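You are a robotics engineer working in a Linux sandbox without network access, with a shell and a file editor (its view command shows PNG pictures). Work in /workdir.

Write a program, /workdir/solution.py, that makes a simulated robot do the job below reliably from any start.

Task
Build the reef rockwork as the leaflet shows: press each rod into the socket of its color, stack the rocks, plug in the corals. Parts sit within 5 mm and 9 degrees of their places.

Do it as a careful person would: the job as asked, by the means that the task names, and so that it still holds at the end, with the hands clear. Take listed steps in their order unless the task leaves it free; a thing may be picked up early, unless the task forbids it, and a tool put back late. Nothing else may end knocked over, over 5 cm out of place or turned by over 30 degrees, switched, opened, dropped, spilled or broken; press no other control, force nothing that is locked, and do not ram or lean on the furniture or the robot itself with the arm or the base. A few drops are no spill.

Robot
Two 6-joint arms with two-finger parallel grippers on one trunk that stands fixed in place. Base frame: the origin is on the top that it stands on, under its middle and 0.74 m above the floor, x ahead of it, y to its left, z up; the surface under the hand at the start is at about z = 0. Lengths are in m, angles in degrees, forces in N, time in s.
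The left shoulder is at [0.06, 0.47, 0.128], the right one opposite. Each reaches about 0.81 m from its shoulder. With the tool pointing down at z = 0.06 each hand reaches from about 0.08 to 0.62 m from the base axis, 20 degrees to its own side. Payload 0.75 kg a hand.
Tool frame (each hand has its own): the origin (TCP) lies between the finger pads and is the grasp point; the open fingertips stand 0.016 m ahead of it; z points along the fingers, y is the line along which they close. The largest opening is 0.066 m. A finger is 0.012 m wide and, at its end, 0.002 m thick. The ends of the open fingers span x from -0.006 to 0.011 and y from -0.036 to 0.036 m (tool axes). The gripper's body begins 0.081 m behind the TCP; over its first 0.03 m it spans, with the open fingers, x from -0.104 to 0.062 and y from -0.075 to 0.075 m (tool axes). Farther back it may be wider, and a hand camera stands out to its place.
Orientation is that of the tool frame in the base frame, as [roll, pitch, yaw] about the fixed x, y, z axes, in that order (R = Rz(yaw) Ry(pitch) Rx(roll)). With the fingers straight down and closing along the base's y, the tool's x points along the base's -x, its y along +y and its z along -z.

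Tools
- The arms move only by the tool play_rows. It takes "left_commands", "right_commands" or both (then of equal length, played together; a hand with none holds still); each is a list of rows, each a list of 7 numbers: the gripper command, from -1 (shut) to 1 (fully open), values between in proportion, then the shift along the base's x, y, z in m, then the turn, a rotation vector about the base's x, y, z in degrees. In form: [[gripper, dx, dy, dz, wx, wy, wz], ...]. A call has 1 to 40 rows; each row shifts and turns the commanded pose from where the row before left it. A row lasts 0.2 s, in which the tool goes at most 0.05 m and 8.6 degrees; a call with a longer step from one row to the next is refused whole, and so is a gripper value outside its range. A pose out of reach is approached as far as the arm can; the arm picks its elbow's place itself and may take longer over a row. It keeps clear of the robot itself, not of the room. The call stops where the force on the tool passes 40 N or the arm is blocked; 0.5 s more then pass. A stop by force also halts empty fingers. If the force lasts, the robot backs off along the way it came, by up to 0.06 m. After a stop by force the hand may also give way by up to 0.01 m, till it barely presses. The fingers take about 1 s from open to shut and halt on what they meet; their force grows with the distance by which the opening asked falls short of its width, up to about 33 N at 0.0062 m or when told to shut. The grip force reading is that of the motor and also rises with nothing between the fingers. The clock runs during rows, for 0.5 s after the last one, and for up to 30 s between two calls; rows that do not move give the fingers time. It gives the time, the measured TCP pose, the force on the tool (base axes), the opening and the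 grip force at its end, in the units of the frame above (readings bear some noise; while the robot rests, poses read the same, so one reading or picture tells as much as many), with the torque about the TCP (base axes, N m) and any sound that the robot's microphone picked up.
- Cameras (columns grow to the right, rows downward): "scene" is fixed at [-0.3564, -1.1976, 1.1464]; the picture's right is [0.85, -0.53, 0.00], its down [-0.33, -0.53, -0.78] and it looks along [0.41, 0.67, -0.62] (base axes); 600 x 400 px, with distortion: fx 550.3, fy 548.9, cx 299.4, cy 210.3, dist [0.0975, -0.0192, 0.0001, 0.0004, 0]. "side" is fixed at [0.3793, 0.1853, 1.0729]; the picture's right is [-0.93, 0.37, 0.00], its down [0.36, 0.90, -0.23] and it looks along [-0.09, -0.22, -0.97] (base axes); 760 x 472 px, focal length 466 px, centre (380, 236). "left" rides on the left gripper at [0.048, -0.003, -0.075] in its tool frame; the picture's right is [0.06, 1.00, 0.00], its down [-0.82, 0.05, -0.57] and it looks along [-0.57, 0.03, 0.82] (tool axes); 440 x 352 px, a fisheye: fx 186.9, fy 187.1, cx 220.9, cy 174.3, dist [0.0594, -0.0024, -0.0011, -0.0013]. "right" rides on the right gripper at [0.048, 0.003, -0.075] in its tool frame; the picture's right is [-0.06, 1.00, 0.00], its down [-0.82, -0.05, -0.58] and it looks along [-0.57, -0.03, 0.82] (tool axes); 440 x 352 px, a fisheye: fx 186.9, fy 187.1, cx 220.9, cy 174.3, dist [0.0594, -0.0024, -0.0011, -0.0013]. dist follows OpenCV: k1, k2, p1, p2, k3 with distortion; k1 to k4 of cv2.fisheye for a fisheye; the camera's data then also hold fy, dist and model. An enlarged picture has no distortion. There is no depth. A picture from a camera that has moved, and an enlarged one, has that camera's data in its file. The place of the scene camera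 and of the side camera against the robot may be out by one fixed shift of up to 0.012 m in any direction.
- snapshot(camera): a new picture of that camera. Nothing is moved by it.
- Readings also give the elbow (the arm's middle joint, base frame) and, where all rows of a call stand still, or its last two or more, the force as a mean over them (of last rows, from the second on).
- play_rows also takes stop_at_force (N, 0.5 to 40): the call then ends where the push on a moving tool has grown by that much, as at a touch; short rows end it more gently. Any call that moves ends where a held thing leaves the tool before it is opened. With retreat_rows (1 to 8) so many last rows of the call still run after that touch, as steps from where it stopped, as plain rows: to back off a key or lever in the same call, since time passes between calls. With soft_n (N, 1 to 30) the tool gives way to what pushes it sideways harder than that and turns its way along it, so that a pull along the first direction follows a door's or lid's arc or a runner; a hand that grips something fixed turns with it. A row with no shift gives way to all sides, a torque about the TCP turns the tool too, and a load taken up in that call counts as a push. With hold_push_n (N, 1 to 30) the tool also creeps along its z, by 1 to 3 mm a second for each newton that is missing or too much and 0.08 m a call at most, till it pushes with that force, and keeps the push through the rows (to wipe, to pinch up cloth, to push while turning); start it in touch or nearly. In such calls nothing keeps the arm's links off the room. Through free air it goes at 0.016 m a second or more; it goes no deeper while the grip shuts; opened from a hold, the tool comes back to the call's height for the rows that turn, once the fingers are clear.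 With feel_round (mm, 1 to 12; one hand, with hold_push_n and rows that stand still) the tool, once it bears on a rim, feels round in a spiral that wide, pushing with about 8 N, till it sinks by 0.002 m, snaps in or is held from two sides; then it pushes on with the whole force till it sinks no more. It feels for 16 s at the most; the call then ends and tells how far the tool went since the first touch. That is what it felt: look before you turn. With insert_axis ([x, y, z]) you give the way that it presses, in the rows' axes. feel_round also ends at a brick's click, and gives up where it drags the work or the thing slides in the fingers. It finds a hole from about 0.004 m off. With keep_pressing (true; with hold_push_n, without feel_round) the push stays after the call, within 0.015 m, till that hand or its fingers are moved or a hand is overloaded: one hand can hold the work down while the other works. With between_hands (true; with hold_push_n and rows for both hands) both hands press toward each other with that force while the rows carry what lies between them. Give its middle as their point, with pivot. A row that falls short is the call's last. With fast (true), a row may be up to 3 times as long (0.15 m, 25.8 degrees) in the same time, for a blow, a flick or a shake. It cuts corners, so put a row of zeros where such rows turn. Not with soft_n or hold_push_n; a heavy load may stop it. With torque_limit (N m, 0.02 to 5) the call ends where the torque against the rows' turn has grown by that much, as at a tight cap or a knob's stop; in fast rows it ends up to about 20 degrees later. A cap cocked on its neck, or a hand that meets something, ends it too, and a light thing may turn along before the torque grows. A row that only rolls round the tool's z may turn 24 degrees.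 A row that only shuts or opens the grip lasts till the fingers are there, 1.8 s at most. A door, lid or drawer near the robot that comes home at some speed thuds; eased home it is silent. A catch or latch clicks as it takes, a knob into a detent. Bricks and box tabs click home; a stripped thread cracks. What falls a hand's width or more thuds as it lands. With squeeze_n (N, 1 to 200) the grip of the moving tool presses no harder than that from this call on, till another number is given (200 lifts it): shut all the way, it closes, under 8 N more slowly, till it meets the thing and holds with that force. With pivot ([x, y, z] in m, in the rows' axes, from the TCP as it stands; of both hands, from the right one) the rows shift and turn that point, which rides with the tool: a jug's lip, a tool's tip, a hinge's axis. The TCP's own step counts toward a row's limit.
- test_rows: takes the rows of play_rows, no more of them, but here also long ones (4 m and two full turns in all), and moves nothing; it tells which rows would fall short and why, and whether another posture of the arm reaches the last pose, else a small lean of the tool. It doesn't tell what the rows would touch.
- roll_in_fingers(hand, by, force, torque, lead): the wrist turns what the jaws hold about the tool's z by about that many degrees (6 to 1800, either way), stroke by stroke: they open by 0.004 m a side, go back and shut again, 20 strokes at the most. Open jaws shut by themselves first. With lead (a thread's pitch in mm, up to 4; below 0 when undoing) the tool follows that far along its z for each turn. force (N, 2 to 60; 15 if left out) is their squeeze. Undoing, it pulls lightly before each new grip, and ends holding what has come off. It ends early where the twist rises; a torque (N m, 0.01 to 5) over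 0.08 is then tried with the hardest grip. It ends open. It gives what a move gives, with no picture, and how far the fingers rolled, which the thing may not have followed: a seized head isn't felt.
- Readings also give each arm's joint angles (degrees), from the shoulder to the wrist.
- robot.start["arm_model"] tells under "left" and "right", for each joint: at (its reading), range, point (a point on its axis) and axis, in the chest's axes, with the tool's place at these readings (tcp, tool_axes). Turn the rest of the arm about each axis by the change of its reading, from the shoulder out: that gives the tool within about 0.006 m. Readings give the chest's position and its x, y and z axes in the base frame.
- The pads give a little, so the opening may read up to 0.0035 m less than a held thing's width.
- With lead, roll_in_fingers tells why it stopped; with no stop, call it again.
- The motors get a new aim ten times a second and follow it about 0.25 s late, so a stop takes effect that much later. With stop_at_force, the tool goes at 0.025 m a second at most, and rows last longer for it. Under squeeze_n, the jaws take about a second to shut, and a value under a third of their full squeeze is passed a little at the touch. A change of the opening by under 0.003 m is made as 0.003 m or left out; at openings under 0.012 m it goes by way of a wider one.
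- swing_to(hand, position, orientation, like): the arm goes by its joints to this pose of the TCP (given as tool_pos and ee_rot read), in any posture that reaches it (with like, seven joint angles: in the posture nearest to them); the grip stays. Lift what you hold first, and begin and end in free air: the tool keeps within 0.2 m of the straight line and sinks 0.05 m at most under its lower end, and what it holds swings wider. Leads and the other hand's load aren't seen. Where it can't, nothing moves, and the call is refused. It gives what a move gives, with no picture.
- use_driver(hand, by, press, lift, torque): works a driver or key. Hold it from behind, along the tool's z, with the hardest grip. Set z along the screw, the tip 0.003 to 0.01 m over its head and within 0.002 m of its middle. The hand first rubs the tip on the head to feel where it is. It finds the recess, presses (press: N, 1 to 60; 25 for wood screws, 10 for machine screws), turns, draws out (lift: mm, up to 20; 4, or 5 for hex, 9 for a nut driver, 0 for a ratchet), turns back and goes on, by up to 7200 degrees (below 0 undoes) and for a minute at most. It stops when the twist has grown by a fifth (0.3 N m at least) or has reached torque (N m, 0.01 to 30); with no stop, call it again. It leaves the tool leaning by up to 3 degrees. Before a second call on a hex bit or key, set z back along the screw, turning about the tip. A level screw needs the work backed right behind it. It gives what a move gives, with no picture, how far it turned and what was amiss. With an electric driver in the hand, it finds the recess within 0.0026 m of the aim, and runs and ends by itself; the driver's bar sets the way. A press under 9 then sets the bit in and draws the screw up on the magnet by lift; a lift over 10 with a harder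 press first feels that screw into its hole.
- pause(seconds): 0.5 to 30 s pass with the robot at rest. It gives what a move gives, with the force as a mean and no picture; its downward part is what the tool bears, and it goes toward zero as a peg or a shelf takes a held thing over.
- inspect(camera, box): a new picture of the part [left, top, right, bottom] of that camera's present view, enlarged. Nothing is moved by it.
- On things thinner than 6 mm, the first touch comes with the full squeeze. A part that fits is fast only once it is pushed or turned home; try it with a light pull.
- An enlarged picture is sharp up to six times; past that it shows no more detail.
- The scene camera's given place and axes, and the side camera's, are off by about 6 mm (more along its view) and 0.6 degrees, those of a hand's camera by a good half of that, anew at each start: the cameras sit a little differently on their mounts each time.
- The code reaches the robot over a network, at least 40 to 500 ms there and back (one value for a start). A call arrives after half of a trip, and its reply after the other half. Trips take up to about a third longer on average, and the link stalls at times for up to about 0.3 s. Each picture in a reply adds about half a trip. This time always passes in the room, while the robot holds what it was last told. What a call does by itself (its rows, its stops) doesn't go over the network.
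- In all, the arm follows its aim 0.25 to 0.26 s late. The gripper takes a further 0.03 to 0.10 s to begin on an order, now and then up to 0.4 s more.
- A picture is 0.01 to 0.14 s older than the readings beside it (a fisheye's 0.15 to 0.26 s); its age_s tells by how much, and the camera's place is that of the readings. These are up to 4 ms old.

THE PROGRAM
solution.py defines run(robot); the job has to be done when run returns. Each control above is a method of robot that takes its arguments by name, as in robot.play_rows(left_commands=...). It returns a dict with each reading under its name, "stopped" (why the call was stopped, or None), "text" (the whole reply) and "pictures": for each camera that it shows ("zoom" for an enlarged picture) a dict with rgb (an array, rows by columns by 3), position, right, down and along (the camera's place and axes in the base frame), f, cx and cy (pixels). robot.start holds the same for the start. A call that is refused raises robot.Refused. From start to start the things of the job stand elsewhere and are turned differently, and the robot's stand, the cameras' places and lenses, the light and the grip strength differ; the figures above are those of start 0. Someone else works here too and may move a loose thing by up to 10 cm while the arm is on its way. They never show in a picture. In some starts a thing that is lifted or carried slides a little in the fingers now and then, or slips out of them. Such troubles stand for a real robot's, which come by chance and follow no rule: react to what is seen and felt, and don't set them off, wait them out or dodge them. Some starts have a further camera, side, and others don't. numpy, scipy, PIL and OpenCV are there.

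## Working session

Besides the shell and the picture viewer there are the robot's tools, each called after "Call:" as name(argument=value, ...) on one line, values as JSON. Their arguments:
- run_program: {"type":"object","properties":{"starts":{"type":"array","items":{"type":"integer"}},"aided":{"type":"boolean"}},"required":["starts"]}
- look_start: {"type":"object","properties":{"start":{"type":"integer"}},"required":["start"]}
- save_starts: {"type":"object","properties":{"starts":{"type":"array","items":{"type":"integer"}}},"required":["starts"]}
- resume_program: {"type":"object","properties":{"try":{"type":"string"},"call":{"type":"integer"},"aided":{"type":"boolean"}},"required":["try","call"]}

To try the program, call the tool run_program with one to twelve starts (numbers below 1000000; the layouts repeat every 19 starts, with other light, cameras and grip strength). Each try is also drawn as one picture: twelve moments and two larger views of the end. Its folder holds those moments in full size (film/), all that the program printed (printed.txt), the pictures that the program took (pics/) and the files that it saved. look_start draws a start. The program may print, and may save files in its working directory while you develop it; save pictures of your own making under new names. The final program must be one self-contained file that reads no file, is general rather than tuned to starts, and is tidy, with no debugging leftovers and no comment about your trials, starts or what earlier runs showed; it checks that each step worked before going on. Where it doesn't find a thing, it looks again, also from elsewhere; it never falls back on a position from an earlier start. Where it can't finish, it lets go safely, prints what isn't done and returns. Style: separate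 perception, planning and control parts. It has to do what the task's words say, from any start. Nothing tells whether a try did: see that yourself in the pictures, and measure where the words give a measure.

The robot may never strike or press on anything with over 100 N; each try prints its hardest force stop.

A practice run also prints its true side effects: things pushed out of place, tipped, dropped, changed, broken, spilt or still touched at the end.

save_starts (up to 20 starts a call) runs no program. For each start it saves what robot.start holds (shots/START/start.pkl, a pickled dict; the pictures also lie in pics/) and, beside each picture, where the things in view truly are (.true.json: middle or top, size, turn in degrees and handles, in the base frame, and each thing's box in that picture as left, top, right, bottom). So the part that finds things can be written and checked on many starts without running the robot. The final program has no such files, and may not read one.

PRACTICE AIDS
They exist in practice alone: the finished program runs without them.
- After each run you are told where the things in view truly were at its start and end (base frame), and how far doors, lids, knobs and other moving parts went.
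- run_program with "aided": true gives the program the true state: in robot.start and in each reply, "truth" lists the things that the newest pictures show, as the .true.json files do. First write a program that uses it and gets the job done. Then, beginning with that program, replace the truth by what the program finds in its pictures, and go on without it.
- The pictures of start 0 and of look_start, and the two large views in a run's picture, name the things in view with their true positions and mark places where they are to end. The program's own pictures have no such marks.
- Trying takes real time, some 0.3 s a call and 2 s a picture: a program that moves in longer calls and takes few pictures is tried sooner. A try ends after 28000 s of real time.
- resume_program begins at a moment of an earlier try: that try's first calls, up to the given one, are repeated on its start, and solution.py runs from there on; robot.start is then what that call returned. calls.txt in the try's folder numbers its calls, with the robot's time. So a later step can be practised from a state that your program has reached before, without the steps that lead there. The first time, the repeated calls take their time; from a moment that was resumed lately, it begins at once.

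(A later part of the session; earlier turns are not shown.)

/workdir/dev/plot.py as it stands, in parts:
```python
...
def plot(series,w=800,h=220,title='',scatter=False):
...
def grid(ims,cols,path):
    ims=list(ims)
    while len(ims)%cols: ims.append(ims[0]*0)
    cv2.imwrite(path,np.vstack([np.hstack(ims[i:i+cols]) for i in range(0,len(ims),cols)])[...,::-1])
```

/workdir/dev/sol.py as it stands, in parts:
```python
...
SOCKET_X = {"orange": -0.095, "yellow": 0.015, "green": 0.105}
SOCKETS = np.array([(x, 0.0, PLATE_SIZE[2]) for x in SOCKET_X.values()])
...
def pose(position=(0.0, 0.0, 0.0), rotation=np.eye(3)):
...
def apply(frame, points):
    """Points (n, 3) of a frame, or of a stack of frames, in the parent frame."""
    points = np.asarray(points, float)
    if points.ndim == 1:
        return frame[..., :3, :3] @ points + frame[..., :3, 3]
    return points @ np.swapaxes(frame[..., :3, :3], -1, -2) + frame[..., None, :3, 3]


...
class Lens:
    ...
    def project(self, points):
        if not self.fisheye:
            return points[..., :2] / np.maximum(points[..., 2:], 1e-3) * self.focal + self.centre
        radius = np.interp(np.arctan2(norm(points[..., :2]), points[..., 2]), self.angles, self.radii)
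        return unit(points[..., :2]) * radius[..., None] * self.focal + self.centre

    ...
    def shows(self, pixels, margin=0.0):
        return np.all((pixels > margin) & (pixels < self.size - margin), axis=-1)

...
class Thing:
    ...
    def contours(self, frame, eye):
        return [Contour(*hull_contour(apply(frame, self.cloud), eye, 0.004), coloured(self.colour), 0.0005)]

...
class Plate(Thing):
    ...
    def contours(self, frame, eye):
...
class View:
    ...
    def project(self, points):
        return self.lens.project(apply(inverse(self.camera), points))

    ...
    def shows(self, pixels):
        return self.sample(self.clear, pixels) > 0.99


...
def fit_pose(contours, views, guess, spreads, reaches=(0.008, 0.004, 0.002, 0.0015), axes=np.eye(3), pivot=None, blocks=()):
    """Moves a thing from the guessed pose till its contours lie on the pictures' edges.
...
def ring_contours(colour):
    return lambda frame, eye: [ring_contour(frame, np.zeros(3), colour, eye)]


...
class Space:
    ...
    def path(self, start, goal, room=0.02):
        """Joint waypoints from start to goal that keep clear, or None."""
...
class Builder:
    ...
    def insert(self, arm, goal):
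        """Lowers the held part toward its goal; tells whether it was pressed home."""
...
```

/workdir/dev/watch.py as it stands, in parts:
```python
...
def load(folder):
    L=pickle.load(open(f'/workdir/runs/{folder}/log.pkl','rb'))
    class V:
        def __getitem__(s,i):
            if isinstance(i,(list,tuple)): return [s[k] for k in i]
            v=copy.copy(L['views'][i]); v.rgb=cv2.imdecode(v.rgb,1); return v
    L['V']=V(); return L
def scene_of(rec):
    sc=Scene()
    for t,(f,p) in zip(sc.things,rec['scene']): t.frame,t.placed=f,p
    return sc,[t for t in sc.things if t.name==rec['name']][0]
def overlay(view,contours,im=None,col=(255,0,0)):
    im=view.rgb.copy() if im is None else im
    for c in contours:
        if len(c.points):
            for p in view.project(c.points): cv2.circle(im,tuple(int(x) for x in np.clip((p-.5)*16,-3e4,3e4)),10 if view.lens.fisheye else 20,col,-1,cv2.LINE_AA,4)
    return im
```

```bash
cd /workdir && sed -n '/== green rod/,/== white/p' runs/023_start1024/trace.txt | cut -c1-330 | grep -v track; echo; grep -E "down|check|END|!!|SLID" runs/023_start1024/trace.txt | sed -n '9,60p' | cut -c1-420
```

```text
 176  322 == green rod real 426
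 176  322  carry left pitch 10 roll 0  1s
 181  332  carry left pitch 10 roll 0  1s
 184  338  close a1.00 s0.76 n52 d [-2.1 -0.7  0.1] err [ 4.7 -1.5  1.3] tilt 1/0 60
 187  344  settle [-0.3 -0.2  0.4]
 191  349  held a0.97 s0.37 n34 gap 8.5 d [0.3 0.7 0.3] [ 0.6  0.2 -0.2] err [ 3.7 -1.5  1.2] tilt 1/1 61
 195  356  plate a0.70 s0.14 n129 err [10.  -4.5  0. ] tilt 0/0 yaw -1 [62, 63]
 197  359  held a1.00 s0.38 n35 gap 8.5 d [0.3 1.  0. ] [ 0.6  0.3 -0.2] err [ 9.2 -0.2  0.1] tilt 1/0 64
 199  363  settle [-0.4  0.3 -0.5]
 204  368  down [-0.4  0.3 15.5] 0:6(-0.0 -0.3 11.9) 0:8(0.8 -2.0 11.5) 5:1(-0.3 0.2 11.3) 10:7(-0.4 0.5 11.3) 0:-2(-0.2 1.2 11.2)
 205  368  held a0.97 s0.36 n33 gap 8.4 d [-1.1  1.3 -0.5] [ 0.2 -0.1 -0. ] err [ 9.3 -0.5  0.3] tilt 0/0 65
 207  370  held a0.97 s0.36 n33 gap 8.4 d [-1.1  1.2 -0.5] [ 0.2 -0.  -0. ] err [ 8.7 -0.9  0.2] tilt 0/0 66
 209  373  settle [ 0.4  0.4 -0.4]
 214  379  down [ 0.4  0.4 15.6] 0:1(0.1 0.9 12.3) 0:8(0.8 -0.2 12.0) 5:2(0.1 0.9 12.0) 10:6(0.1 0.9 12.1) 0:-1(-0.5 0.6 13.5)
 215  379  held a0.97 s0.36 n33 gap 8.3 d [-1.1  1.3 -0.6] [0.1 0.  0. ] err [ 8.5 -0.   0.3] tilt 0/1 67
 217  380  held a1.00 s0.36 n33 gap 8.3 d [-1.2  1.4 -0.8] [ 0.2 -0.  -0. ] err [ 8.7 -0.5  0.2] tilt 1/1 68
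 221  387  settle [ 0.2  0.1 -0.6]
 226  393  down [ 0.2  0.1 15.4] 0:6(0.7 -0.9 12.3) 0:8(1.6 -2.4 12.3) 5:1(-0.1 0.6 11.9) 10:7(-0.1 0.8 11.9) 0:-1(1.2 0.5 14.0)
 227  393  held a0.97 s0.32 n29 gap 7.9 d [-2.6  1.4 -0.5] [-0.1 -0.9  0. ] err [8.4 0.1 0.3] tilt 1/0 69
 229  394  held a0.97 s0.32 n29 gap 7.9 d [-2.7  1.4 -0.5] [-0.1 -0.9  0. ] err [ 9.1 -0.3  0.2] tilt 0/0 70
 233  402  settle [ 0.2 -0.  -1.6]
 238  407  down [ 0.2 -0.  14.4] 0:5(0.5 -0.9 12.0) 0:8(1.8 -3.2 12.0) 5:2(-0.3 0.8 11.5) 10:6(0.2 0.3 11.5) 0:-2(0.5 0.4 13.1)
 239  407  SLID
 239  407  held a0.96 s0.33 n28 gap 7.6 d [-5.5  1.1  2.3] [ 0.5 -5.  -0.1] err [ 7.9  0.1 -3.2] tilt 4/1 71
 243  412 !! stopped in row 2 (left hand): the held thing left the tool; the commanded pose is now the measured one ['stopped in row 2 (left hand): the held thing left the tool; the commanded pose is now the measured one']
 244  413  down [ 1.8 -2.6 10.8] 0:4(2.1 -0.1 9.4) 0:5(2.9 -1.6 9.4) 5:5(2.6 -1.1 9.3) 10:1(0.8 2.0 3.6) 0:0(4.2 2.9 -0.0)
 245  413 PRINT green rod: it slipped out of the fingers
 249  420 == green rod real 534
 274  456 locate green rod a0.90 s0.81 n378 err [ 8.3  0.2 -1. ] tilt 86/90 1s 
 274  456  carry left pitch 60 roll 0  1s
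 280  470  carry left pitch 60 roll 0  1s
 283  476  close a0.98 s1.00 n124 d [0.5 0.3 1.4] err [ 7.6 -3.4  0.3] tilt 89/90 87
 287  483  settle [ 0.2 -0.4  1.4]
 292  490  held a1.00 s0.53 n66 gap 8.5 d [-0.7  0.6  0.1] [ 0.2 -0.3 -0.6] err [ 7.  -3.9  0.1] tilt 89/90 88
 297  505  plate a0.64 s0.08 n73 err [ 9.3 -4.8  0. ] tilt 0/0 yaw -1 [89, 90]
 299  508  held a0.98 s0.53 n66 gap 8.5 d [-0.8  0.8  1.2] [ 0.1 -0.6 -0.4] err [ 8.4 -5.   0.3] tilt 0/178 91
 303  515  settle [-1.6  0.8 -0.1]
 309  521  down [-1.6  0.8 15.9] 0:1(-1.0 1.9 12.4) 0:4(-0.8 1.6 9.7) 0:7(-1.0 0.7 9.2) 5:7(-1.2 0.6 9.1) 10:12(-0.7 0.8 9.0) 0:-1(-0.7 2.0 8.8)
 310  521  held a0.85 s0.55 n68 gap 8.5 d [0.6 0.8 1.4] [ 0.1 -0.  -0.4] err [ 9.1 -4.8 -1.8] tilt 1/179 92
 312  523  held a0.98 s0.52 n65 gap 8.5 d [-1.7  1.   2. ] [ 0.  -1.  -0.2] err [ 8.4 -6.  -0.4] tilt 0/179 93
 315  528  settle [ 0.4 -0.8 -0.9]
 323  536 !! None ['heard: snap']
 324  538  down [ 0.4 -0.8 15.1] 0:0(0.1 -0.1 11.5) 0:5(-0.8 0.2 10.0) 0:7(-1.3 0.5 9.6) 5:0(-0.2 1.9 6.7) 5:3(-0.1 2.4 1.2) 0:8(-1.4 0.5 0.9) 5:6(-1.4 0.3 0.7) 10:11(-0.9 1.1 -0.2) 0:-3(-0.9 1.8 -0.4)
 329  546  built green rod a0.99 s0.81 n153 d [-2.9 -0.9 -0.3] err [ 6.9 -6.  -0.3] tilt 1/179 [94, 95]
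 329  546  plate a0.61 s0.45 n428 err [ 6.3 -6.3  0. ] tilt 0/0 yaw -0 [94, 95]
 329  546  check True 0.0 0.0 0.0 TRUE [-0.7  1.   0. ] t179
 329  546 == white rock real 667

 171  314  down [ 0.3 -0.  14.3] 0:6(-1.2 -0.7 11.3) 0:6(-0.6 -1.8 11.1) 5:-1(-1.8 1.3 9.9) 5:-0(-1.4 -0.5 10.3) 10:4(-1.2 1.1 9.2) 10:9(-2.7 5.7 0.6) 5:11(-1.1 1.8 0.2) 10:15(-0.7 1.8 -0.7) 0:-0(-1.3 2.5 -1.1)
 176  322  check True 0.0 0.0 0.0 TRUE [0.5 0.  0. ] t0
 204  368  down [-0.4  0.3 15.5] 0:6(-0.0 -0.3 11.9) 0:8(0.8 -2.0 11.5) 5:1(-0.3 0.2 11.3) 10:7(-0.4 0.5 11.3) 0:-2(-0.2 1.2 11.2)
 214  379  down [ 0.4  0.4 15.6] 0:1(0.1 0.9 12.3) 0:8(0.8 -0.2 12.0) 5:2(0.1 0.9 12.0) 10:6(0.1 0.9 12.1) 0:-1(-0.5 0.6 13.5)
 226  393  down [ 0.2  0.1 15.4] 0:6(0.7 -0.9 12.3) 0:8(1.6 -2.4 12.3) 5:1(-0.1 0.6 11.9) 10:7(-0.1 0.8 11.9) 0:-1(1.2 0.5 14.0)
 238  407  down [ 0.2 -0.  14.4] 0:5(0.5 -0.9 12.0) 0:8(1.8 -3.2 12.0) 5:2(-0.3 0.8 11.5) 10:6(0.2 0.3 11.5) 0:-2(0.5 0.4 13.1)
 239  407  SLID
 243  412 !! stopped in row 2 (left hand): the held thing left the tool; the commanded pose is now the measured one ['stopped in row 2 (left hand): the held thing left the tool; the commanded pose is now the measured one']
 244  413  down [ 1.8 -2.6 10.8] 0:4(2.1 -0.1 9.4) 0:5(2.9 -1.6 9.4) 5:5(2.6 -1.1 9.3) 10:1(0.8 2.0 3.6) 0:0(4.2 2.9 -0.0)
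 309  521  down [-1.6  0.8 15.9] 0:1(-1.0 1.9 12.4) 0:4(-0.8 1.6 9.7) 0:7(-1.0 0.7 9.2) 5:7(-1.2 0.6 9.1) 10:12(-0.7 0.8 9.0) 0:-1(-0.7 2.0 8.8)
 323  536 !! None ['heard: snap']
 324  538  down [ 0.4 -0.8 15.1] 0:0(0.1 -0.1 11.5) 0:5(-0.8 0.2 10.0) 0:7(-1.3 0.5 9.6) 5:0(-0.2 1.9 6.7) 5:3(-0.1 2.4 1.2) 0:8(-1.4 0.5 0.9) 5:6(-1.4 0.3 0.7) 10:11(-0.9 1.1 -0.2) 0:-3(-0.9 1.8 -0.4)
 329  546  check True 0.0 0.0 0.0 TRUE [-0.7  1.   0. ] t179
 365  613  down [ 0.6  0.5 89.3] 0:-1(0.0 -0.3 82.9) 0:1(-0.5 -0.9 68.8) 0:0(-1.2 -1.3 56.0) 0:0(-1.1 -1.0 44.1) 0:1(-1.1 -1.0 32.3) 0:1(-1.1 -1.1 19.6) 0:1(-1.2 -1.0 8.9) 0:2(-1.1 -1.2 4.4) 0:2(-1.1 -1.2 4.1) 5:-3(-1.2 -1.1 3.3) 5:-4(-1.1 -1.1 3.4) 0:-3(-1.1 -1.1 3.4)
 371  620  check True 1.8 -0.3 3.1 TRUE [-1.  -0.9  0. ] t0 y2
 402  668  down [ 0.7 -0.5 61.4] 0:1(0.4 0.1 56.6) 0:-1(0.1 -0.5 49.5) 0:0(-1.6 -1.1 34.0) 0:1(-1.8 -0.5 19.6) 0:0(-1.7 -0.2 3.8) 0:3(-1.8 -0.4 0.2) 0:6(-1.8 0.1 -0.1) 5:8(-1.7 0.6 -0.1) 0:-2(-1.9 1.1 0.0)
 407  673  check True 1.7 0.2 1.2 TRUE [1.5 0.3 0. ] t0 y0
 450  744  down [ 0.7 -0.9 67.4] 0:-1(-0.3 -1.9 58.1) 0:0(-0.1 -2.1 40.9) 0:0(0.1 -1.5 29.7) 0:0(-0.3 -1.9 19.6) 0:1(-1.0 -1.9 8.0) 0:1(-1.0 -1.9 3.0) 0:2(-1.0 -1.9 2.7) 5:6(-1.5 -2.0 1.2) 5:7(-1.5 -2.0 1.2) 0:-2(-1.4 -2.0 1.2)
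 455  751  check True 1.6 0.3 0.7 TRUE [-1.9  1.7 -0. ] t0 y0
 486  806  down [ 0.7  0.5 49.3] 0:-1(0.9 0.7 46.2) 0:-1(0.5 1.5 42.7) 0:-1(0.8 1.6 40.0) 0:-1(1.0 0.7 24.9) 0:-1(1.1 1.5 9.1) 0:2(1.2 1.0 -0.4) 0:9(1.2 1.0 -0.4) 5:6(1.2 0.9 -0.4) 0:1(1.2 0.8 -0.5)
 491  812  check True 1.6 -0.3 0.3 TRUE [-0.5  0.5  0. ] t0 y-180
 525  872  down [-0.5 -0.5 21.1] 0:1(-0.8 0.1 17.5) 0:0(-1.2 0.7 12.9) 0:6(0.3 0.6 11.5) 0:2(0.3 0.7 10.1) 0:0(0.3 1.3 0.7) 0:4(0.1 1.3 -0.6) 0:4(0.1 1.3 -0.6) 5:7(0.1 1.3 -0.7) 0:-1(-0.4 2.6 -0.8)
 530  878  check True 1.7 0.2 0.7 TRUE [1.3 1.8 0. ] t0 y0
 556  921  down [ 0.2 -0.  23.8] 0:2(-1.0 -0.7 21.0) 0:3(-0.2 -1.3 19.0) 0:4(0.6 -0.6 17.9) 0:6(0.7 -0.5 17.7) 5:8(0.8 -0.1 17.3) 0:-3(0.1 -0.5 18.7)
 567  934  down [-1.  -2.8 24. ] 0:0(-1.6 -1.6 20.5) 0:8(-1.2 -2.4 20.2) 5:9(-1.2 -2.5 20.2) 0:1(-1.7 -3.1 20.4)
 581  949  down [ 0.3 -0.6 23.7] 0:1(-0.8 1.1 20.2) 0:2(0.4 -0.0 17.5) 0:1(0.6 -0.1 15.0) 0:1(0.8 0.2 2.3) 0:5(0.9 0.2 0.6) 0:7(0.9 0.2 0.6) 5:-2(0.8 0.3 0.8) 0:-4(0.7 0.2 1.9)
 586  955  check True 2.2 0.1 1.6 TRUE [-0.   2.3 -0. ] t0 y0
 608  996  SLID
 629 1024  down [ 0.8 -0.3 19.5] 0:2(1.0 0.5 16.5) 0:1(1.4 0.7 13.5) 0:2(1.2 0.5 11.8) 0:6(1.3 0.3 10.0) 0:7(1.6 1.3 9.9) 5:6(1.5 1.4 9.9) 10:8(0.7 0.6 7.6) 10:10(0.6 0.4 3.2) 5:10(0.6 0.5 2.9) 10:12(0.4 0.4 0.4) 10:16(0.6 0.5 0.2) 15:17(0.5 0.2 -0.7) 15:19(0.5 0.2 -0.8) 20:25(0.6 0.1 -1.0) 25:29(0.6 0.1 -1.1) 30:36(0.5 -0.1 -1.1) 0:3(0.8 -0.1 -1.1)
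 634 1030  check True 2.0 -0.8 0.4 TRUE [-0.1 -0.6  0.5] t0
 674 1092 !! stopped in row 2 (left hand): the force on the tool passed its limit at 41 N (the readings are from after the stop); the commanded pose is now the measured one ['stopped in row 2 (left hand): the force on the tool passed its limit at 41 N (the readings are from after the stop); the commanded pose is now the measured one']
 675 1093  down [-0.   0.1 18.3] 0:1(-0.4 -0.2 14.7) 0:7(0.0 -1.6 14.4) 5:3(0.2 -0.1 11.9) 5:8(-0.7 1.5 8.3) 0:6(-0.3 -0.3 7.5) 0:8(-0.3 -0.6 7.4) 5:8(-0.4 -0.2 6.7) 10:11(-0.8 1.0 2.4) 5:12(-0.8 0.7 2.1) 10:14(-0.7 0.6 1.5) 15:18(-1.2 1.3 0.2) 15:21(-1.2 1.3 0.2) 20:26(-1.3 1.3 0.2) 25:31(-1.2 1.4 0.1) 30:1(-1.8 1.2 -0.1) 0:-2(-2.3 2.6 0.2)
 676 1093  SLID
 686 1105  down [  0.9 -14.2   5.9] 0:-5(-1.6 -5.4 5.2) 5:-1(-1.5 -5.4 5.1) 10:2(-1.5 -4.4 2.9) 10:5(-1.4 -4.4 2.8) 15:9(-0.7 -4.5 1.1) 15:15(-0.5 -4.4 0.8) 20:19(-0.4 -3.9 0.3) 25:24(-0.4 -3.9 0.2) 30:32(-0.4 -3.8 0.2) 0:-4(-0.8 -4.3 0.4)
 691 1111  check False 0.8 2.3 0.3 TRUE [1.  2.2 0. ] t1
 708 1135  down [-0.1 -0.8  4.1] 0:10(0.1 -1.9 3.8) 5:5(0.0 -1.9 3.8) 10:10(0.0 -1.8 3.7) 15:15(-0.0 -1.8 3.6) 20:15(-0.6 -0.6 -0.1) 15:19(-0.6 -0.5 -0.8) 20:25(-0.5 -0.6 -1.0) 25:30(-0.4 -0.5 -1.1) 30:34(-0.3 -0.4 -1.1) 0:6(-0.6 -0.5 -1.1)
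 713 1141  check True 3.2 -2.1 0.3 TRUE [1.5 0.3 0. ] t0
 756 1214  down [-1.8 -0.5 16. ] 0:5(-1.7 0.5 14.8) 0:6(-1.3 0.2 12.8) 0:5(-1.3 0.4 12.8) 5:8(-1.1 0.6 12.6) 10:9(-1.4 -1.1 9.6) 5:9(-1.3 -1.2 7.7) 5:10(-1.3 -1.1 7.7) 10:12(-1.5 -2.3 2.3) 5:8(-1.5 -2.2 2.3) 10:13(-1.4 -2.1 2.2) 15:19(-1.6 -2.3 -1.5) 10:13(-1.6 -2.2 -1.5) 15:20(-1.7 -2.2 -1.6) 20:26(-1.6 -2.2 -1.7) 25:28(-1.8 -2.3 -1.8) 30:33(-1.9 -2.5 -1.8) 0:2(-1.9 -3.2 -1.6)
 761 1220  check True 0.5 0.7 0.1 TRUE [1.2 1.5 0.5] t1
 766 1234 END orange rod [-0.3  0.3  0. ] t0
 766 1234 END yellow rod [-0.7  0.7  0. ] t0
 766 1234 END green rod [-0.7  1.   0. ] t180
 766 1234 END white rock [-1.  -0.9  0. ] t0 y2
 766 1234 END beige rock [1.5 0.3 0. ] t0 y0
 766 1234 END purple rock [-1.9  1.7 -0. ] t0 y0
 766 1234 END long arch rock [ 0.7 -0.2  0. ] t0 y-180
 766 1234 END pink rock [ 1.9 -0.1  0. ] t0 y2
 766 1234 END grey rock [-0.   2.3 -0. ] t0 y0
 766 1234 END teal staghorn coral [ 0.9 -0.4  0.5] t0
 766 1234 END orange polyp coral [1.5 0.3 0. ] t0
 766 1234 END green brain coral [1.2 1.5 0.5] t1
```

```bash
cd /workdir && awk '$1>=388 && $1<=410' runs/023_start1022/trace.txt | cut -c1-200;  awk '$1>=535 && $1<=603' runs/023_start1022/trace.txt | cut -c1-400; cat > /tmp/ov.py <<'E'
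import sys; sys.path.insert(0,'/workdir/dev')
from watch import *
import plot
# usage: folder kind:name:n ...
L=load(sys.argv[1]); ims=[]
for a in sys.argv[2:]:
    kind,name,n=a.split(':')
    r=[r for r in L['fits'] if r['kind']==kind and r['name'].startswith(name) and r['n']==int(n)][0]
    sc,t=scene_of(r)
    for v in L['V'][r['views']][:4]:
        im=v.rgb.copy()
        if r['guess'] is not None and kind!='held': im=overlay(v,t.contours(r['guess'],v.eye),im,(0,0,255))
        if r['fit']: im=overlay(v,t.contours(r['fit'].frame,v.eye),im)
        if v.lens.fisheye: im=im[:,44:396]
        ims.append(cv2.resize(im,(440,440),interpolation=cv2.INTER_AREA))
plot.grid(ims,min(len(ims),3) if len(ims)!=4 else 2,'/tmp/a.png')
E
```

```text
 388  674  built long arch rock a0.76 s1.00 n332 d [-0.1  0.3 -0.6] err [ 5.7 -0.5  0.3] tilt 0/0 yaw 0 [102, 103]
 388  674  check True 0.3 0.3 0.1 TRUE [-0.4  0.3  0. ] t0 y0
 388  674 == pink rock real 813
 388  674  carry left pitch -0 roll 0  0s
 391  681 ** moved pink rock [0.482, 0.316, 0.016] -176.0 0 -> [0.571, 0.362, 0.016] -179.0 0
 392  681  track pink rock a0.49 s1.00 n276 d [-0.4  0.6 -0.6] err [-85.1 -40.8  -0.6] tilt 0/0 yaw 3 [104, 105]
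 392  681 locate pink rock a0.49 s1.00 n276 err [-85.1 -40.8  -0.6] tilt 0/0 yaw 3 1s [104, 105]
 392  681  carry left pitch -0 roll 0  0s
 394  685  close a0.00 s1.00 n138 d [0. 0. 0.] err [-85.1 -40.8  -0.6] tilt 0/0 yaw 3 106
 394  685 PRINT pink rock: it has moved
 397  691 == pink rock real 829
 397  691  carry left pitch -0 roll 0  0s
 401  696  track pink rock a0.00 s1.00 n276 d [0. 0. 0.] err [-85.1 -40.8   0. ] tilt 0/0 yaw 3 [107, 108]
 401  696 locate pink rock a0.90 s0.17 n42 err [-1.5  1.3  7.7] tilt 87/0 yaw -59 1s [107, 108]
 401  696  carry None 0s
 401  696 PRINT pink rock: no arm can take it
 404  703 == pink rock real 840
 404  703  carry None 0s
 408  708  track pink rock a0.49 s1.00 n220 d [-1.9  6.2 -0.9] err [-0.4  3.7  7.1] tilt 86/0 yaw -39 [109, 110]
 408  708 locate pink rock a0.98 s1.00 n276 err [3.  5.4 0.6] tilt 0/0 yaw 0 1s [109, 110]
 408  708  carry left pitch -0 roll 0  0s
 410  712  close a0.99 s1.00 n138 d [-0.   0.  -0.6] err [3.1 5.5 0. ] tilt 0/0 yaw 0 111
 535  925  plate a0.96 s0.19 n248 err [ 6.7 -0.6  0. ] tilt 0/0 yaw 0 [140, 141]
 535  925  built long arch rock a0.92 s0.46 n153 d [-0.1  0.1  0.3] err [ 6.  -0.8  0.6] tilt 0/0 yaw 0 [140, 141]
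 537  928  held a0.97 s0.47 n35 gap 24.2 d [ 0.4 -0.6  0. ] [0.  0.2 0. ] err [ 7.4 -1.5 -1.2] tilt 0/1 142
 538  930  settle [ 0.5  0.6 -0.9]
 554  948  down [ 0.5  0.6 18.1] 0:1(0.3 0.4 14.5) 0:2(0.4 -0.1 11.1) 0:6(0.7 -0.3 8.4) 0:8(0.9 -0.6 7.9) 5:5(1.0 -0.6 7.7) 10:8(0.6 0.3 4.2) 5:7(0.6 0.1 1.2) 0:8(0.6 -0.1 0.9) 5:6(0.7 -0.2 0.9) 10:12(0.4 0.1 -1.2) 10:17(0.4 0.1 -1.2) 15:23(0.7 0.0 -1.4) 20:24(0.7 0.0 -1.5) 25:31(0.6 0.3 -2.1) 30:37(0.6 0.2 -2.2) 0:5(0.6 0.1 -2.3)
 559  954  built orange polyp coral a0.39 s0.94 n135 d [-0.  -2.7  6.4] err [ 4.9 -3.8  6.4] tilt 0/0 [143, 144]
 559  954 PRINT orange polyp coral: it is not where it was put
 562  960 == orange polyp coral real 1276
 562  960  carry right pitch 20 roll 0  1s
 568  975  track orange polyp coral a0.42 s0.94 n135 d [ 3.1 -0.6  1.8] err [ 8.  -1.7  1.8] tilt 0/0 [145, 146]
 568  975 locate orange polyp coral a0.28 s0.20 n32 err [  6.9 -43.3 -62.2] tilt 57/0 1s [145, 146]
 568  975 PRINT orange polyp coral: it is not where it was
 571  981 == orange polyp coral real 1296
 597 1022 locate orange polyp coral a0.57 s0.72 n249 err [ 49.8 351.4 -69.3] tilt 100/0 4s 
 597 1022  carry left pitch 60 roll 0  0s
 603 1038  track orange polyp coral a0.36 s0.95 n171 d [ 2.8 -2.6  8.9] err [ 51.9 349.9 -64.3] tilt 112/0 [159, 160]
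 603 1038 locate orange polyp coral a0.36 s0.68 n118 err [ 57.3 333.4 -77.7] tilt 103/0 1s [159, 160]
 603 1038 PRINT orange polyp coral: it is not where it was
```

```bash
cd /workdir && python3 /tmp/ov.py 023_start1024 plate:plate:195 held:green:197 held:green:205 plate:plate:297
```

```text
(no output)
```

View /tmp/a.png

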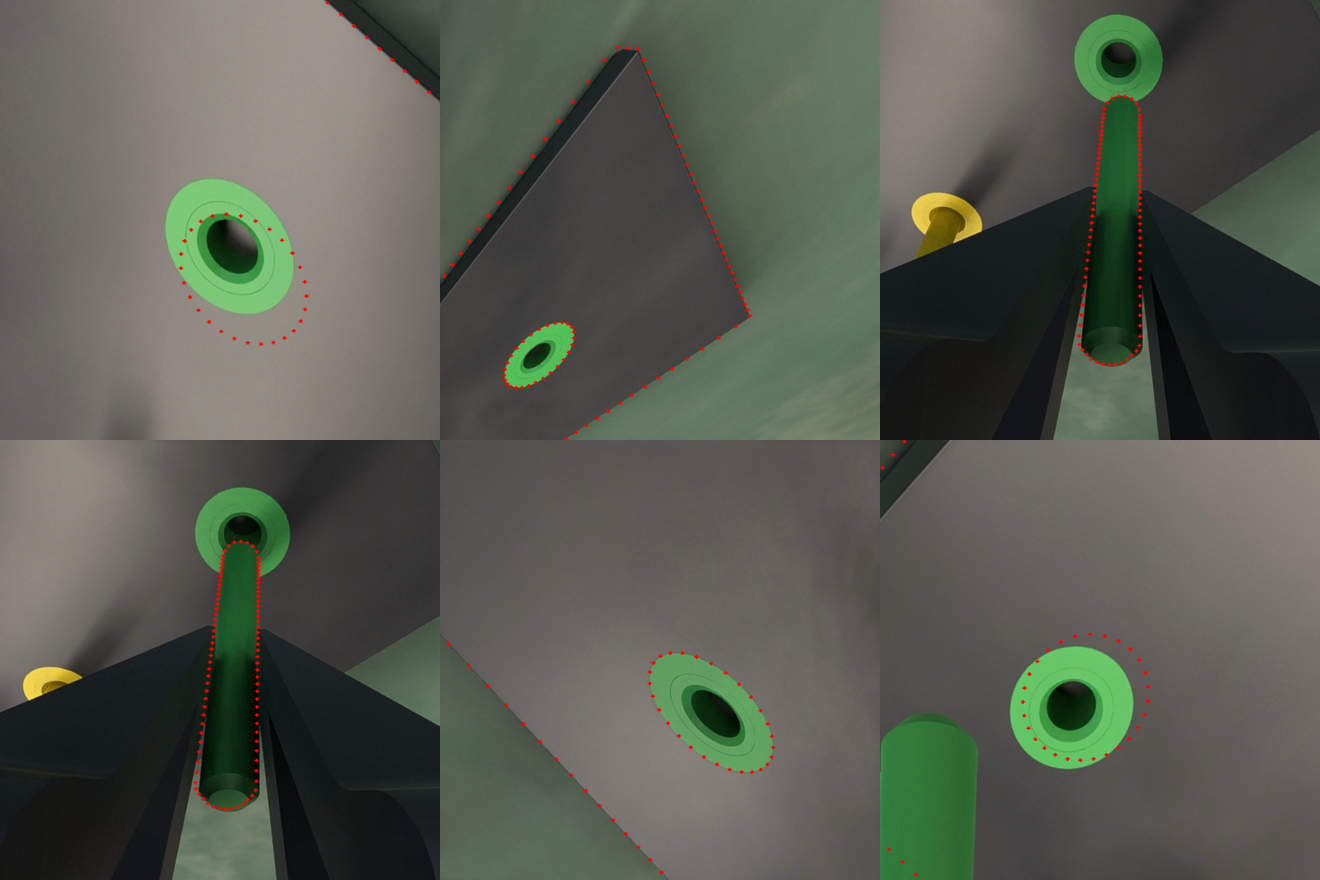

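```bash
cd /workdir && grep -h "calibrate" runs/023*/trace.txt; for s in 1009 1013 1022 1024; do echo $s; grep -E " plate a" runs/023_start$s/trace.txt | grep -v track | awk '{printf "%s ", $4}'; echo; done; cat > /tmp/t2.py <<'E'
import sys; sys.path.insert(0,'/workdir/dev')
from watch import *
L=load(sys.argv[1])
# per-view ring misses against truth-relative plate
for m in {v.model.side:v.model for v in L['views']}.values(): print(m.side,np.degrees(m.errors[:6]).round(2),(m.errors[6:9]*1e3).round(1),np.degrees(m.errors[9:]).round(2))
P=[r for r in L['fits'] if r['kind']=='locate'][0]['scene'][0][0]
for v0 in L['views']:
    if v0.id>int(sys.argv[2]): break
    v=L['V'][v0.id]; out=[]
    for k,c in enumerate(SOCKET_X):
        g=apply(P,SOCKETS[k])
        if not v.shows(v.project(g[None,None]))[0,0]: continue
        fit=fit_pose(ring_contours(c),[v],pose(g),(0.01,0.01,0.0,0,0,0),(0.004,0.004,0.004,0.002))
        if fit.agreement>.7 and fit.seen>.6: out.append('%s%s'%(c[0],(fit.frame[:2,3]-g[:2])*1e3))
    if out: print(v.id,v.model.side[0],np.degrees(v.motors).round(0).astype(int),'L' if v.load is not None else '',*out)
E
python3 /tmp/t2.py 023_start1024 95
```

```text
  70  155 calibrate [0.29, 0.67, 1.47] 54 err [ 6.4  1.1 -0. ] tilt 0/0 yaw 0
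  69  133 calibrate [0.22, 0.55, 1.05] 60 err [-3.7 -1.3 -0. ] tilt 0/0 yaw -0
  69  127 calibrate [0.22, 0.45, 0.63] 60 err [ 6.1 -0.6  0. ] tilt 0/0 yaw 0
  73  133 calibrate [0.24, 0.68, 1.81] 45 err [ 9.  -0.5  0. ] tilt 0/0 yaw -1
1009
a0.66 a0.70 a1.00 a0.76 
1013
a0.71 a1.00 a0.72 a0.99 a0.86 
1022
a0.95 a0.92 a0.93 a0.95 a0.93 a0.89 a0.94 a0.90 a0.95 a0.84 a0.96 
1024
a0.63 a0.57 a0.86 a0.70 a0.64 a0.61 a0.99 a0.98 a0.96 a0.66 a0.52 a0.61 a0.89 a0.57 a0.82 a0.87 
left [ 1.8 -0.4  0.1 -4.5 -1.6 -1.7] [0.9 6.1 6.7] [ 0.3 -0.  -0. ]
right [-1.5 -0.2  0.3  1.7 -0.3 -0.3] [-2.2  2.5  4.7] [-0.3 -0.2 -0. ]
3 l [-79   3  76   0 114   1]  o[-4.9 -3.3] y[-5.7 -3.1]
4 l [-85  19  57   0  95   0]  o[ 0.6 -4. ] y[ 0.8 -4.7] g[ 1. -5.]
5 l [-55  21  54   0  94   0]  o[0.2 1.9] y[0.4 1.6]
9 r [ 81   3  75   0 114   0]  o[ 0.6 -0.3] y[-0.1 -1.4] g[ 0.6 -0.5]
10 r [85 19 56  0 96  0]  o[0.1 0.1] y[-0.  -0.5] g[ 0.2 -0.7]
11 r [55 20 55  0 93  0]  o[0.3 0.1] y[-0.  -0.3]
12 l [ -91   52   38   30  115 -117]  o[-0.3 -1.2] y[ 0.4 -0.9] g[1.2 0.4]
13 l [ -91   52   38   30  115 -117]  o[-0.2 -1.1] y[ 0.4 -1. ] g[ 1.1 -0. ]
14 l [-113   -9  126   54   63 -104]  o[-1.4  1.8] y[-0.6 -0.8] g[ 0.4 -1.5]
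15 l [-104  -35  139   48   51  -87]  o[ 0.2 -0.9] y[ 0.2 -2.3] g[ 0.4 -2.7]
16 l [-47  14  87 -21  74 -84]  o[ 0.2 -1.5] y[-0.8 -1.5]
17 l [-47  14  87 -21  74 -84]  o[ 0.3 -1.5] y[-0.7 -1.7]
18 l [-90  30  71  28  90 -82]  o[-0.4 -0.4] y[-0.2 -0.4] g[0.2 0.1]
19 l [-62  51  32  -4 114 -34]  o[-0.  -0.4] y[0.1 0.4] g[-0.2  0.1]
20 l [-82  12  70  16  93  65]  o[0.4 0.5] y[-0.1 -0.3] g[-0.3 -0.2]
21 l [-38  -3 114 -38  57  64]  o[0.3 0.3] y[-0.1 -0.1] g[-0.4 -0.3]
22 l [-71  26  71   6  84 120]  o[ 1.3 -1. ] y[ 0.5 -1.7] g[ 0. -1.]
23 l [-71  26  71   6  84 120]  o[ 1.6 -0.8] y[ 0.8 -1.5] g[-0.3 -1. ]
24 l [-16  -7 124 -52  67 121]  o[0.4 2.1] y[-0.6 -0.1] g[-1.2 -1. ]
25 l [-16  -7 124 -52  67 121]  o[0.2 2.4] y[-0.7  0. ] g[-1.4 -1.2]
26 r [  51   51   41   35   93 -102]  o[0.7 0.3] y[0.3 0.2] g[0.1 0.1]
27 r [  64   53   29   17   96 -103]  o[0.  0.5] y[-0.2  0.5] g[-0.2  0.6]
28 r [ 87  50  31 -20  96 -93]  o[-0.3 -1.5] y[-0.1 -1.5] g[-0.1 -1.7]
29 r [ 40  -5 123  57  46 -77]  o[ 0.2 -0.4] y[ 0.  -0.5] g[-0.  -0.4]
30 r [ 52 -11 129  61  30 -71]  o[-0.1 -0.1] y[-0.1  0.1] g[-0.1  0.4]
31 r [ 83   9 103 -18  31  34]  o[-0.2  0.1] y[-0.2  0. ] g[-0.1  0. ]
32 r [61 39 51 18 81 67]  o[0.2 0. ] y[0.2 0.1] g[0.2 0.1]
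33 r [108   1 118 -63  48  86]  o[-0.  -0.1] y[0.2 0.1] g[0.5 0.3]
34 r [ 82  51  36 -14  90  96]  o[-0.2 -0.1] y[-0.  0.] g[0.  0.2]
35 r [ 97  47  26 -27 102 111]  o[-0.2 -0. ] y[-0.1  0. ] g[-0.1  0.1]
36 l [-39 -18 128   7  52 -31]  g[-6.2  2.5]
40 l [-91  31  77  21  51 -20] L o[ 5.3 -2.6]
41 l [-70  31  75   1  52   5] L o[4.8 1.3]
42 l [-79  30  78   6  54   0]  o[ 4.3 -0.8]
43 l [-79  28  76   6  57   1]  o[ 4.4 -1.2]
44 l [-70  39  66   3  62  -1]  o[4.4 1.4]
49 l [-91  27  72  14  70 -29] L y[ 2.9 -3.2]
50 l [-65   0 100   5  55 -11] L y[0.3 1. ]
51 l [-73  17 103  10  43 -11]  y[1.5 0.2]
52 l [-73  19 103  10  41 -12]  y[1.4 0.5]
53 l [-73  18 102  10  43 -11]  y[1.4 0.2]
54 l [-73  20 102  10  42 -12]  y[1.7 0.5]
55 l [-73  19 102  10  44 -12]  y[1.1 0.4]
56 l [-73  15 100   9  48 -10]  y[ 1.2 -0.1]
57 l [-66  18 100  14  48 -33]  o[0.2 3. ] y[-0.1  2.2]
62 l [-50   3  98   2  67  25] L g[-2.8  1.6]
63 l [-82 -10 112  -3  51   6] L g[ 0.7 -3.9]
64 l [-63   9 108   6  55   1]  g[-1.4  0.9]
65 l [-63  10 110   5  52   1]  g[-1.4  0.7]
66 l [-63   9 109   5  54   1]  g[-1.4  0.5]
67 l [-63  11 109   5  53   1]  g[-1.4  0.5]
68 l [-63  10 108   5  55   1]  g[-1.3  0.4]
69 l [-62  10 109   5  53   1]  g[-1.5  0.6]
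70 l [-62   9 109   5  54   1]  g[-1.5  0.5]
71 l [-62  11 109   4  54   2]  g[-1.7  0.6]
72 l [-63  15 105   7  58   0]  g[-1.5  1. ]
75 l [-30   0  78   5 118   1]  o[-9.3 -8.5] y[-3.1 -4.6]
76 l [-71   2  77   5 117   2]  o[-5.8 -3.3] y[-6.4 -2.9]
77 l [-94  16  61   5  99   2]  o[-0.5 -3.8] y[-1.  -4.7] g[-0.7 -5.2]
78 l [-51  18  59   5  88   1]  o[-0.7  3.6] y[-0.8  3.2]
81 r [ 21   8  71  -2 121   0]  o[0.3 0.6] y[-0.3 -0.4]
82 r [ 77   4  74  -2 115   0]  o[ 0.5 -0.7] y[ 0.1 -2.1] g[0.6 0.4]
83 r [85 11 65 -2 94  0]  o[-0.  -0.2] y[ 0.1 -1.1] g[ 0.2 -0.2]
84 r [ 59  34  34  -2 103   0]  o[0.3 0.1] y[ 0.2 -0.2] g[0.6 0.3]
85 l [ -75   16   95    5   77 -162]  y[-3.4 -2.7] g[-3.3 -2.4]
86 l [ -55  -10  127    5   40 -162]  y[-2.1  0.3] g[-3.2 -1.1]
88 l [ -62    9  118   -1   27 -169]  y[-1.6 -1.7]
89 l [-66  36  59 -16 102 141] L g[ 0.  -4.2]
90 l [-36  18  88 -26  96 121] L g[-3.4 -3.2]
91 l [-35  32  98 -45  90 140]  o[ -5.3 -13.2] y[-3.3 -7.2] g[-2.3 -4.7]
92 l [-35  34  98 -45  89 141]  o[ -6.9 -14.6] y[-3.9 -7.1] g[-2.6 -4.4]
93 l [-35  33  97 -45  90 140]  o[ -5.4 -12.7] y[-3.2 -6.9] g[-2.2 -4.6]
94 l [-35  29  95 -45  94 134]  y[-2.1 -6. ] g[-1.6 -4.7]
95 l [-46  13 103 -23  81 134]  o[-3.2 -4.1] y[-3.4 -4.3] g[-3.4 -4.3]
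```

```bash
cd /workdir && ls && wc -l dev/src/*.py
```

```text
dev
pics
runs
shots
solution.py
start0
    13 dev/src/00_head.py
    71 dev/src/10_kit.py
   159 dev/src/20_geometry.py
    39 dev/src/22_block.py
   130 dev/src/25_camera.py
   347 dev/src/28_parts.py
    94 dev/src/30_view.py
   150 dev/src/35_contour.py
    74 dev/src/40_plate.py
   122 dev/src/45_search.py
    86 dev/src/47_track.py
   122 dev/src/50_space.py
    78 dev/src/55_looks.py
   159 dev/src/60_grasps.py
   181 dev/src/70_arm.py
   138 dev/src/75_crew.py
   296 dev/src/80_job.py
  2259 total
```

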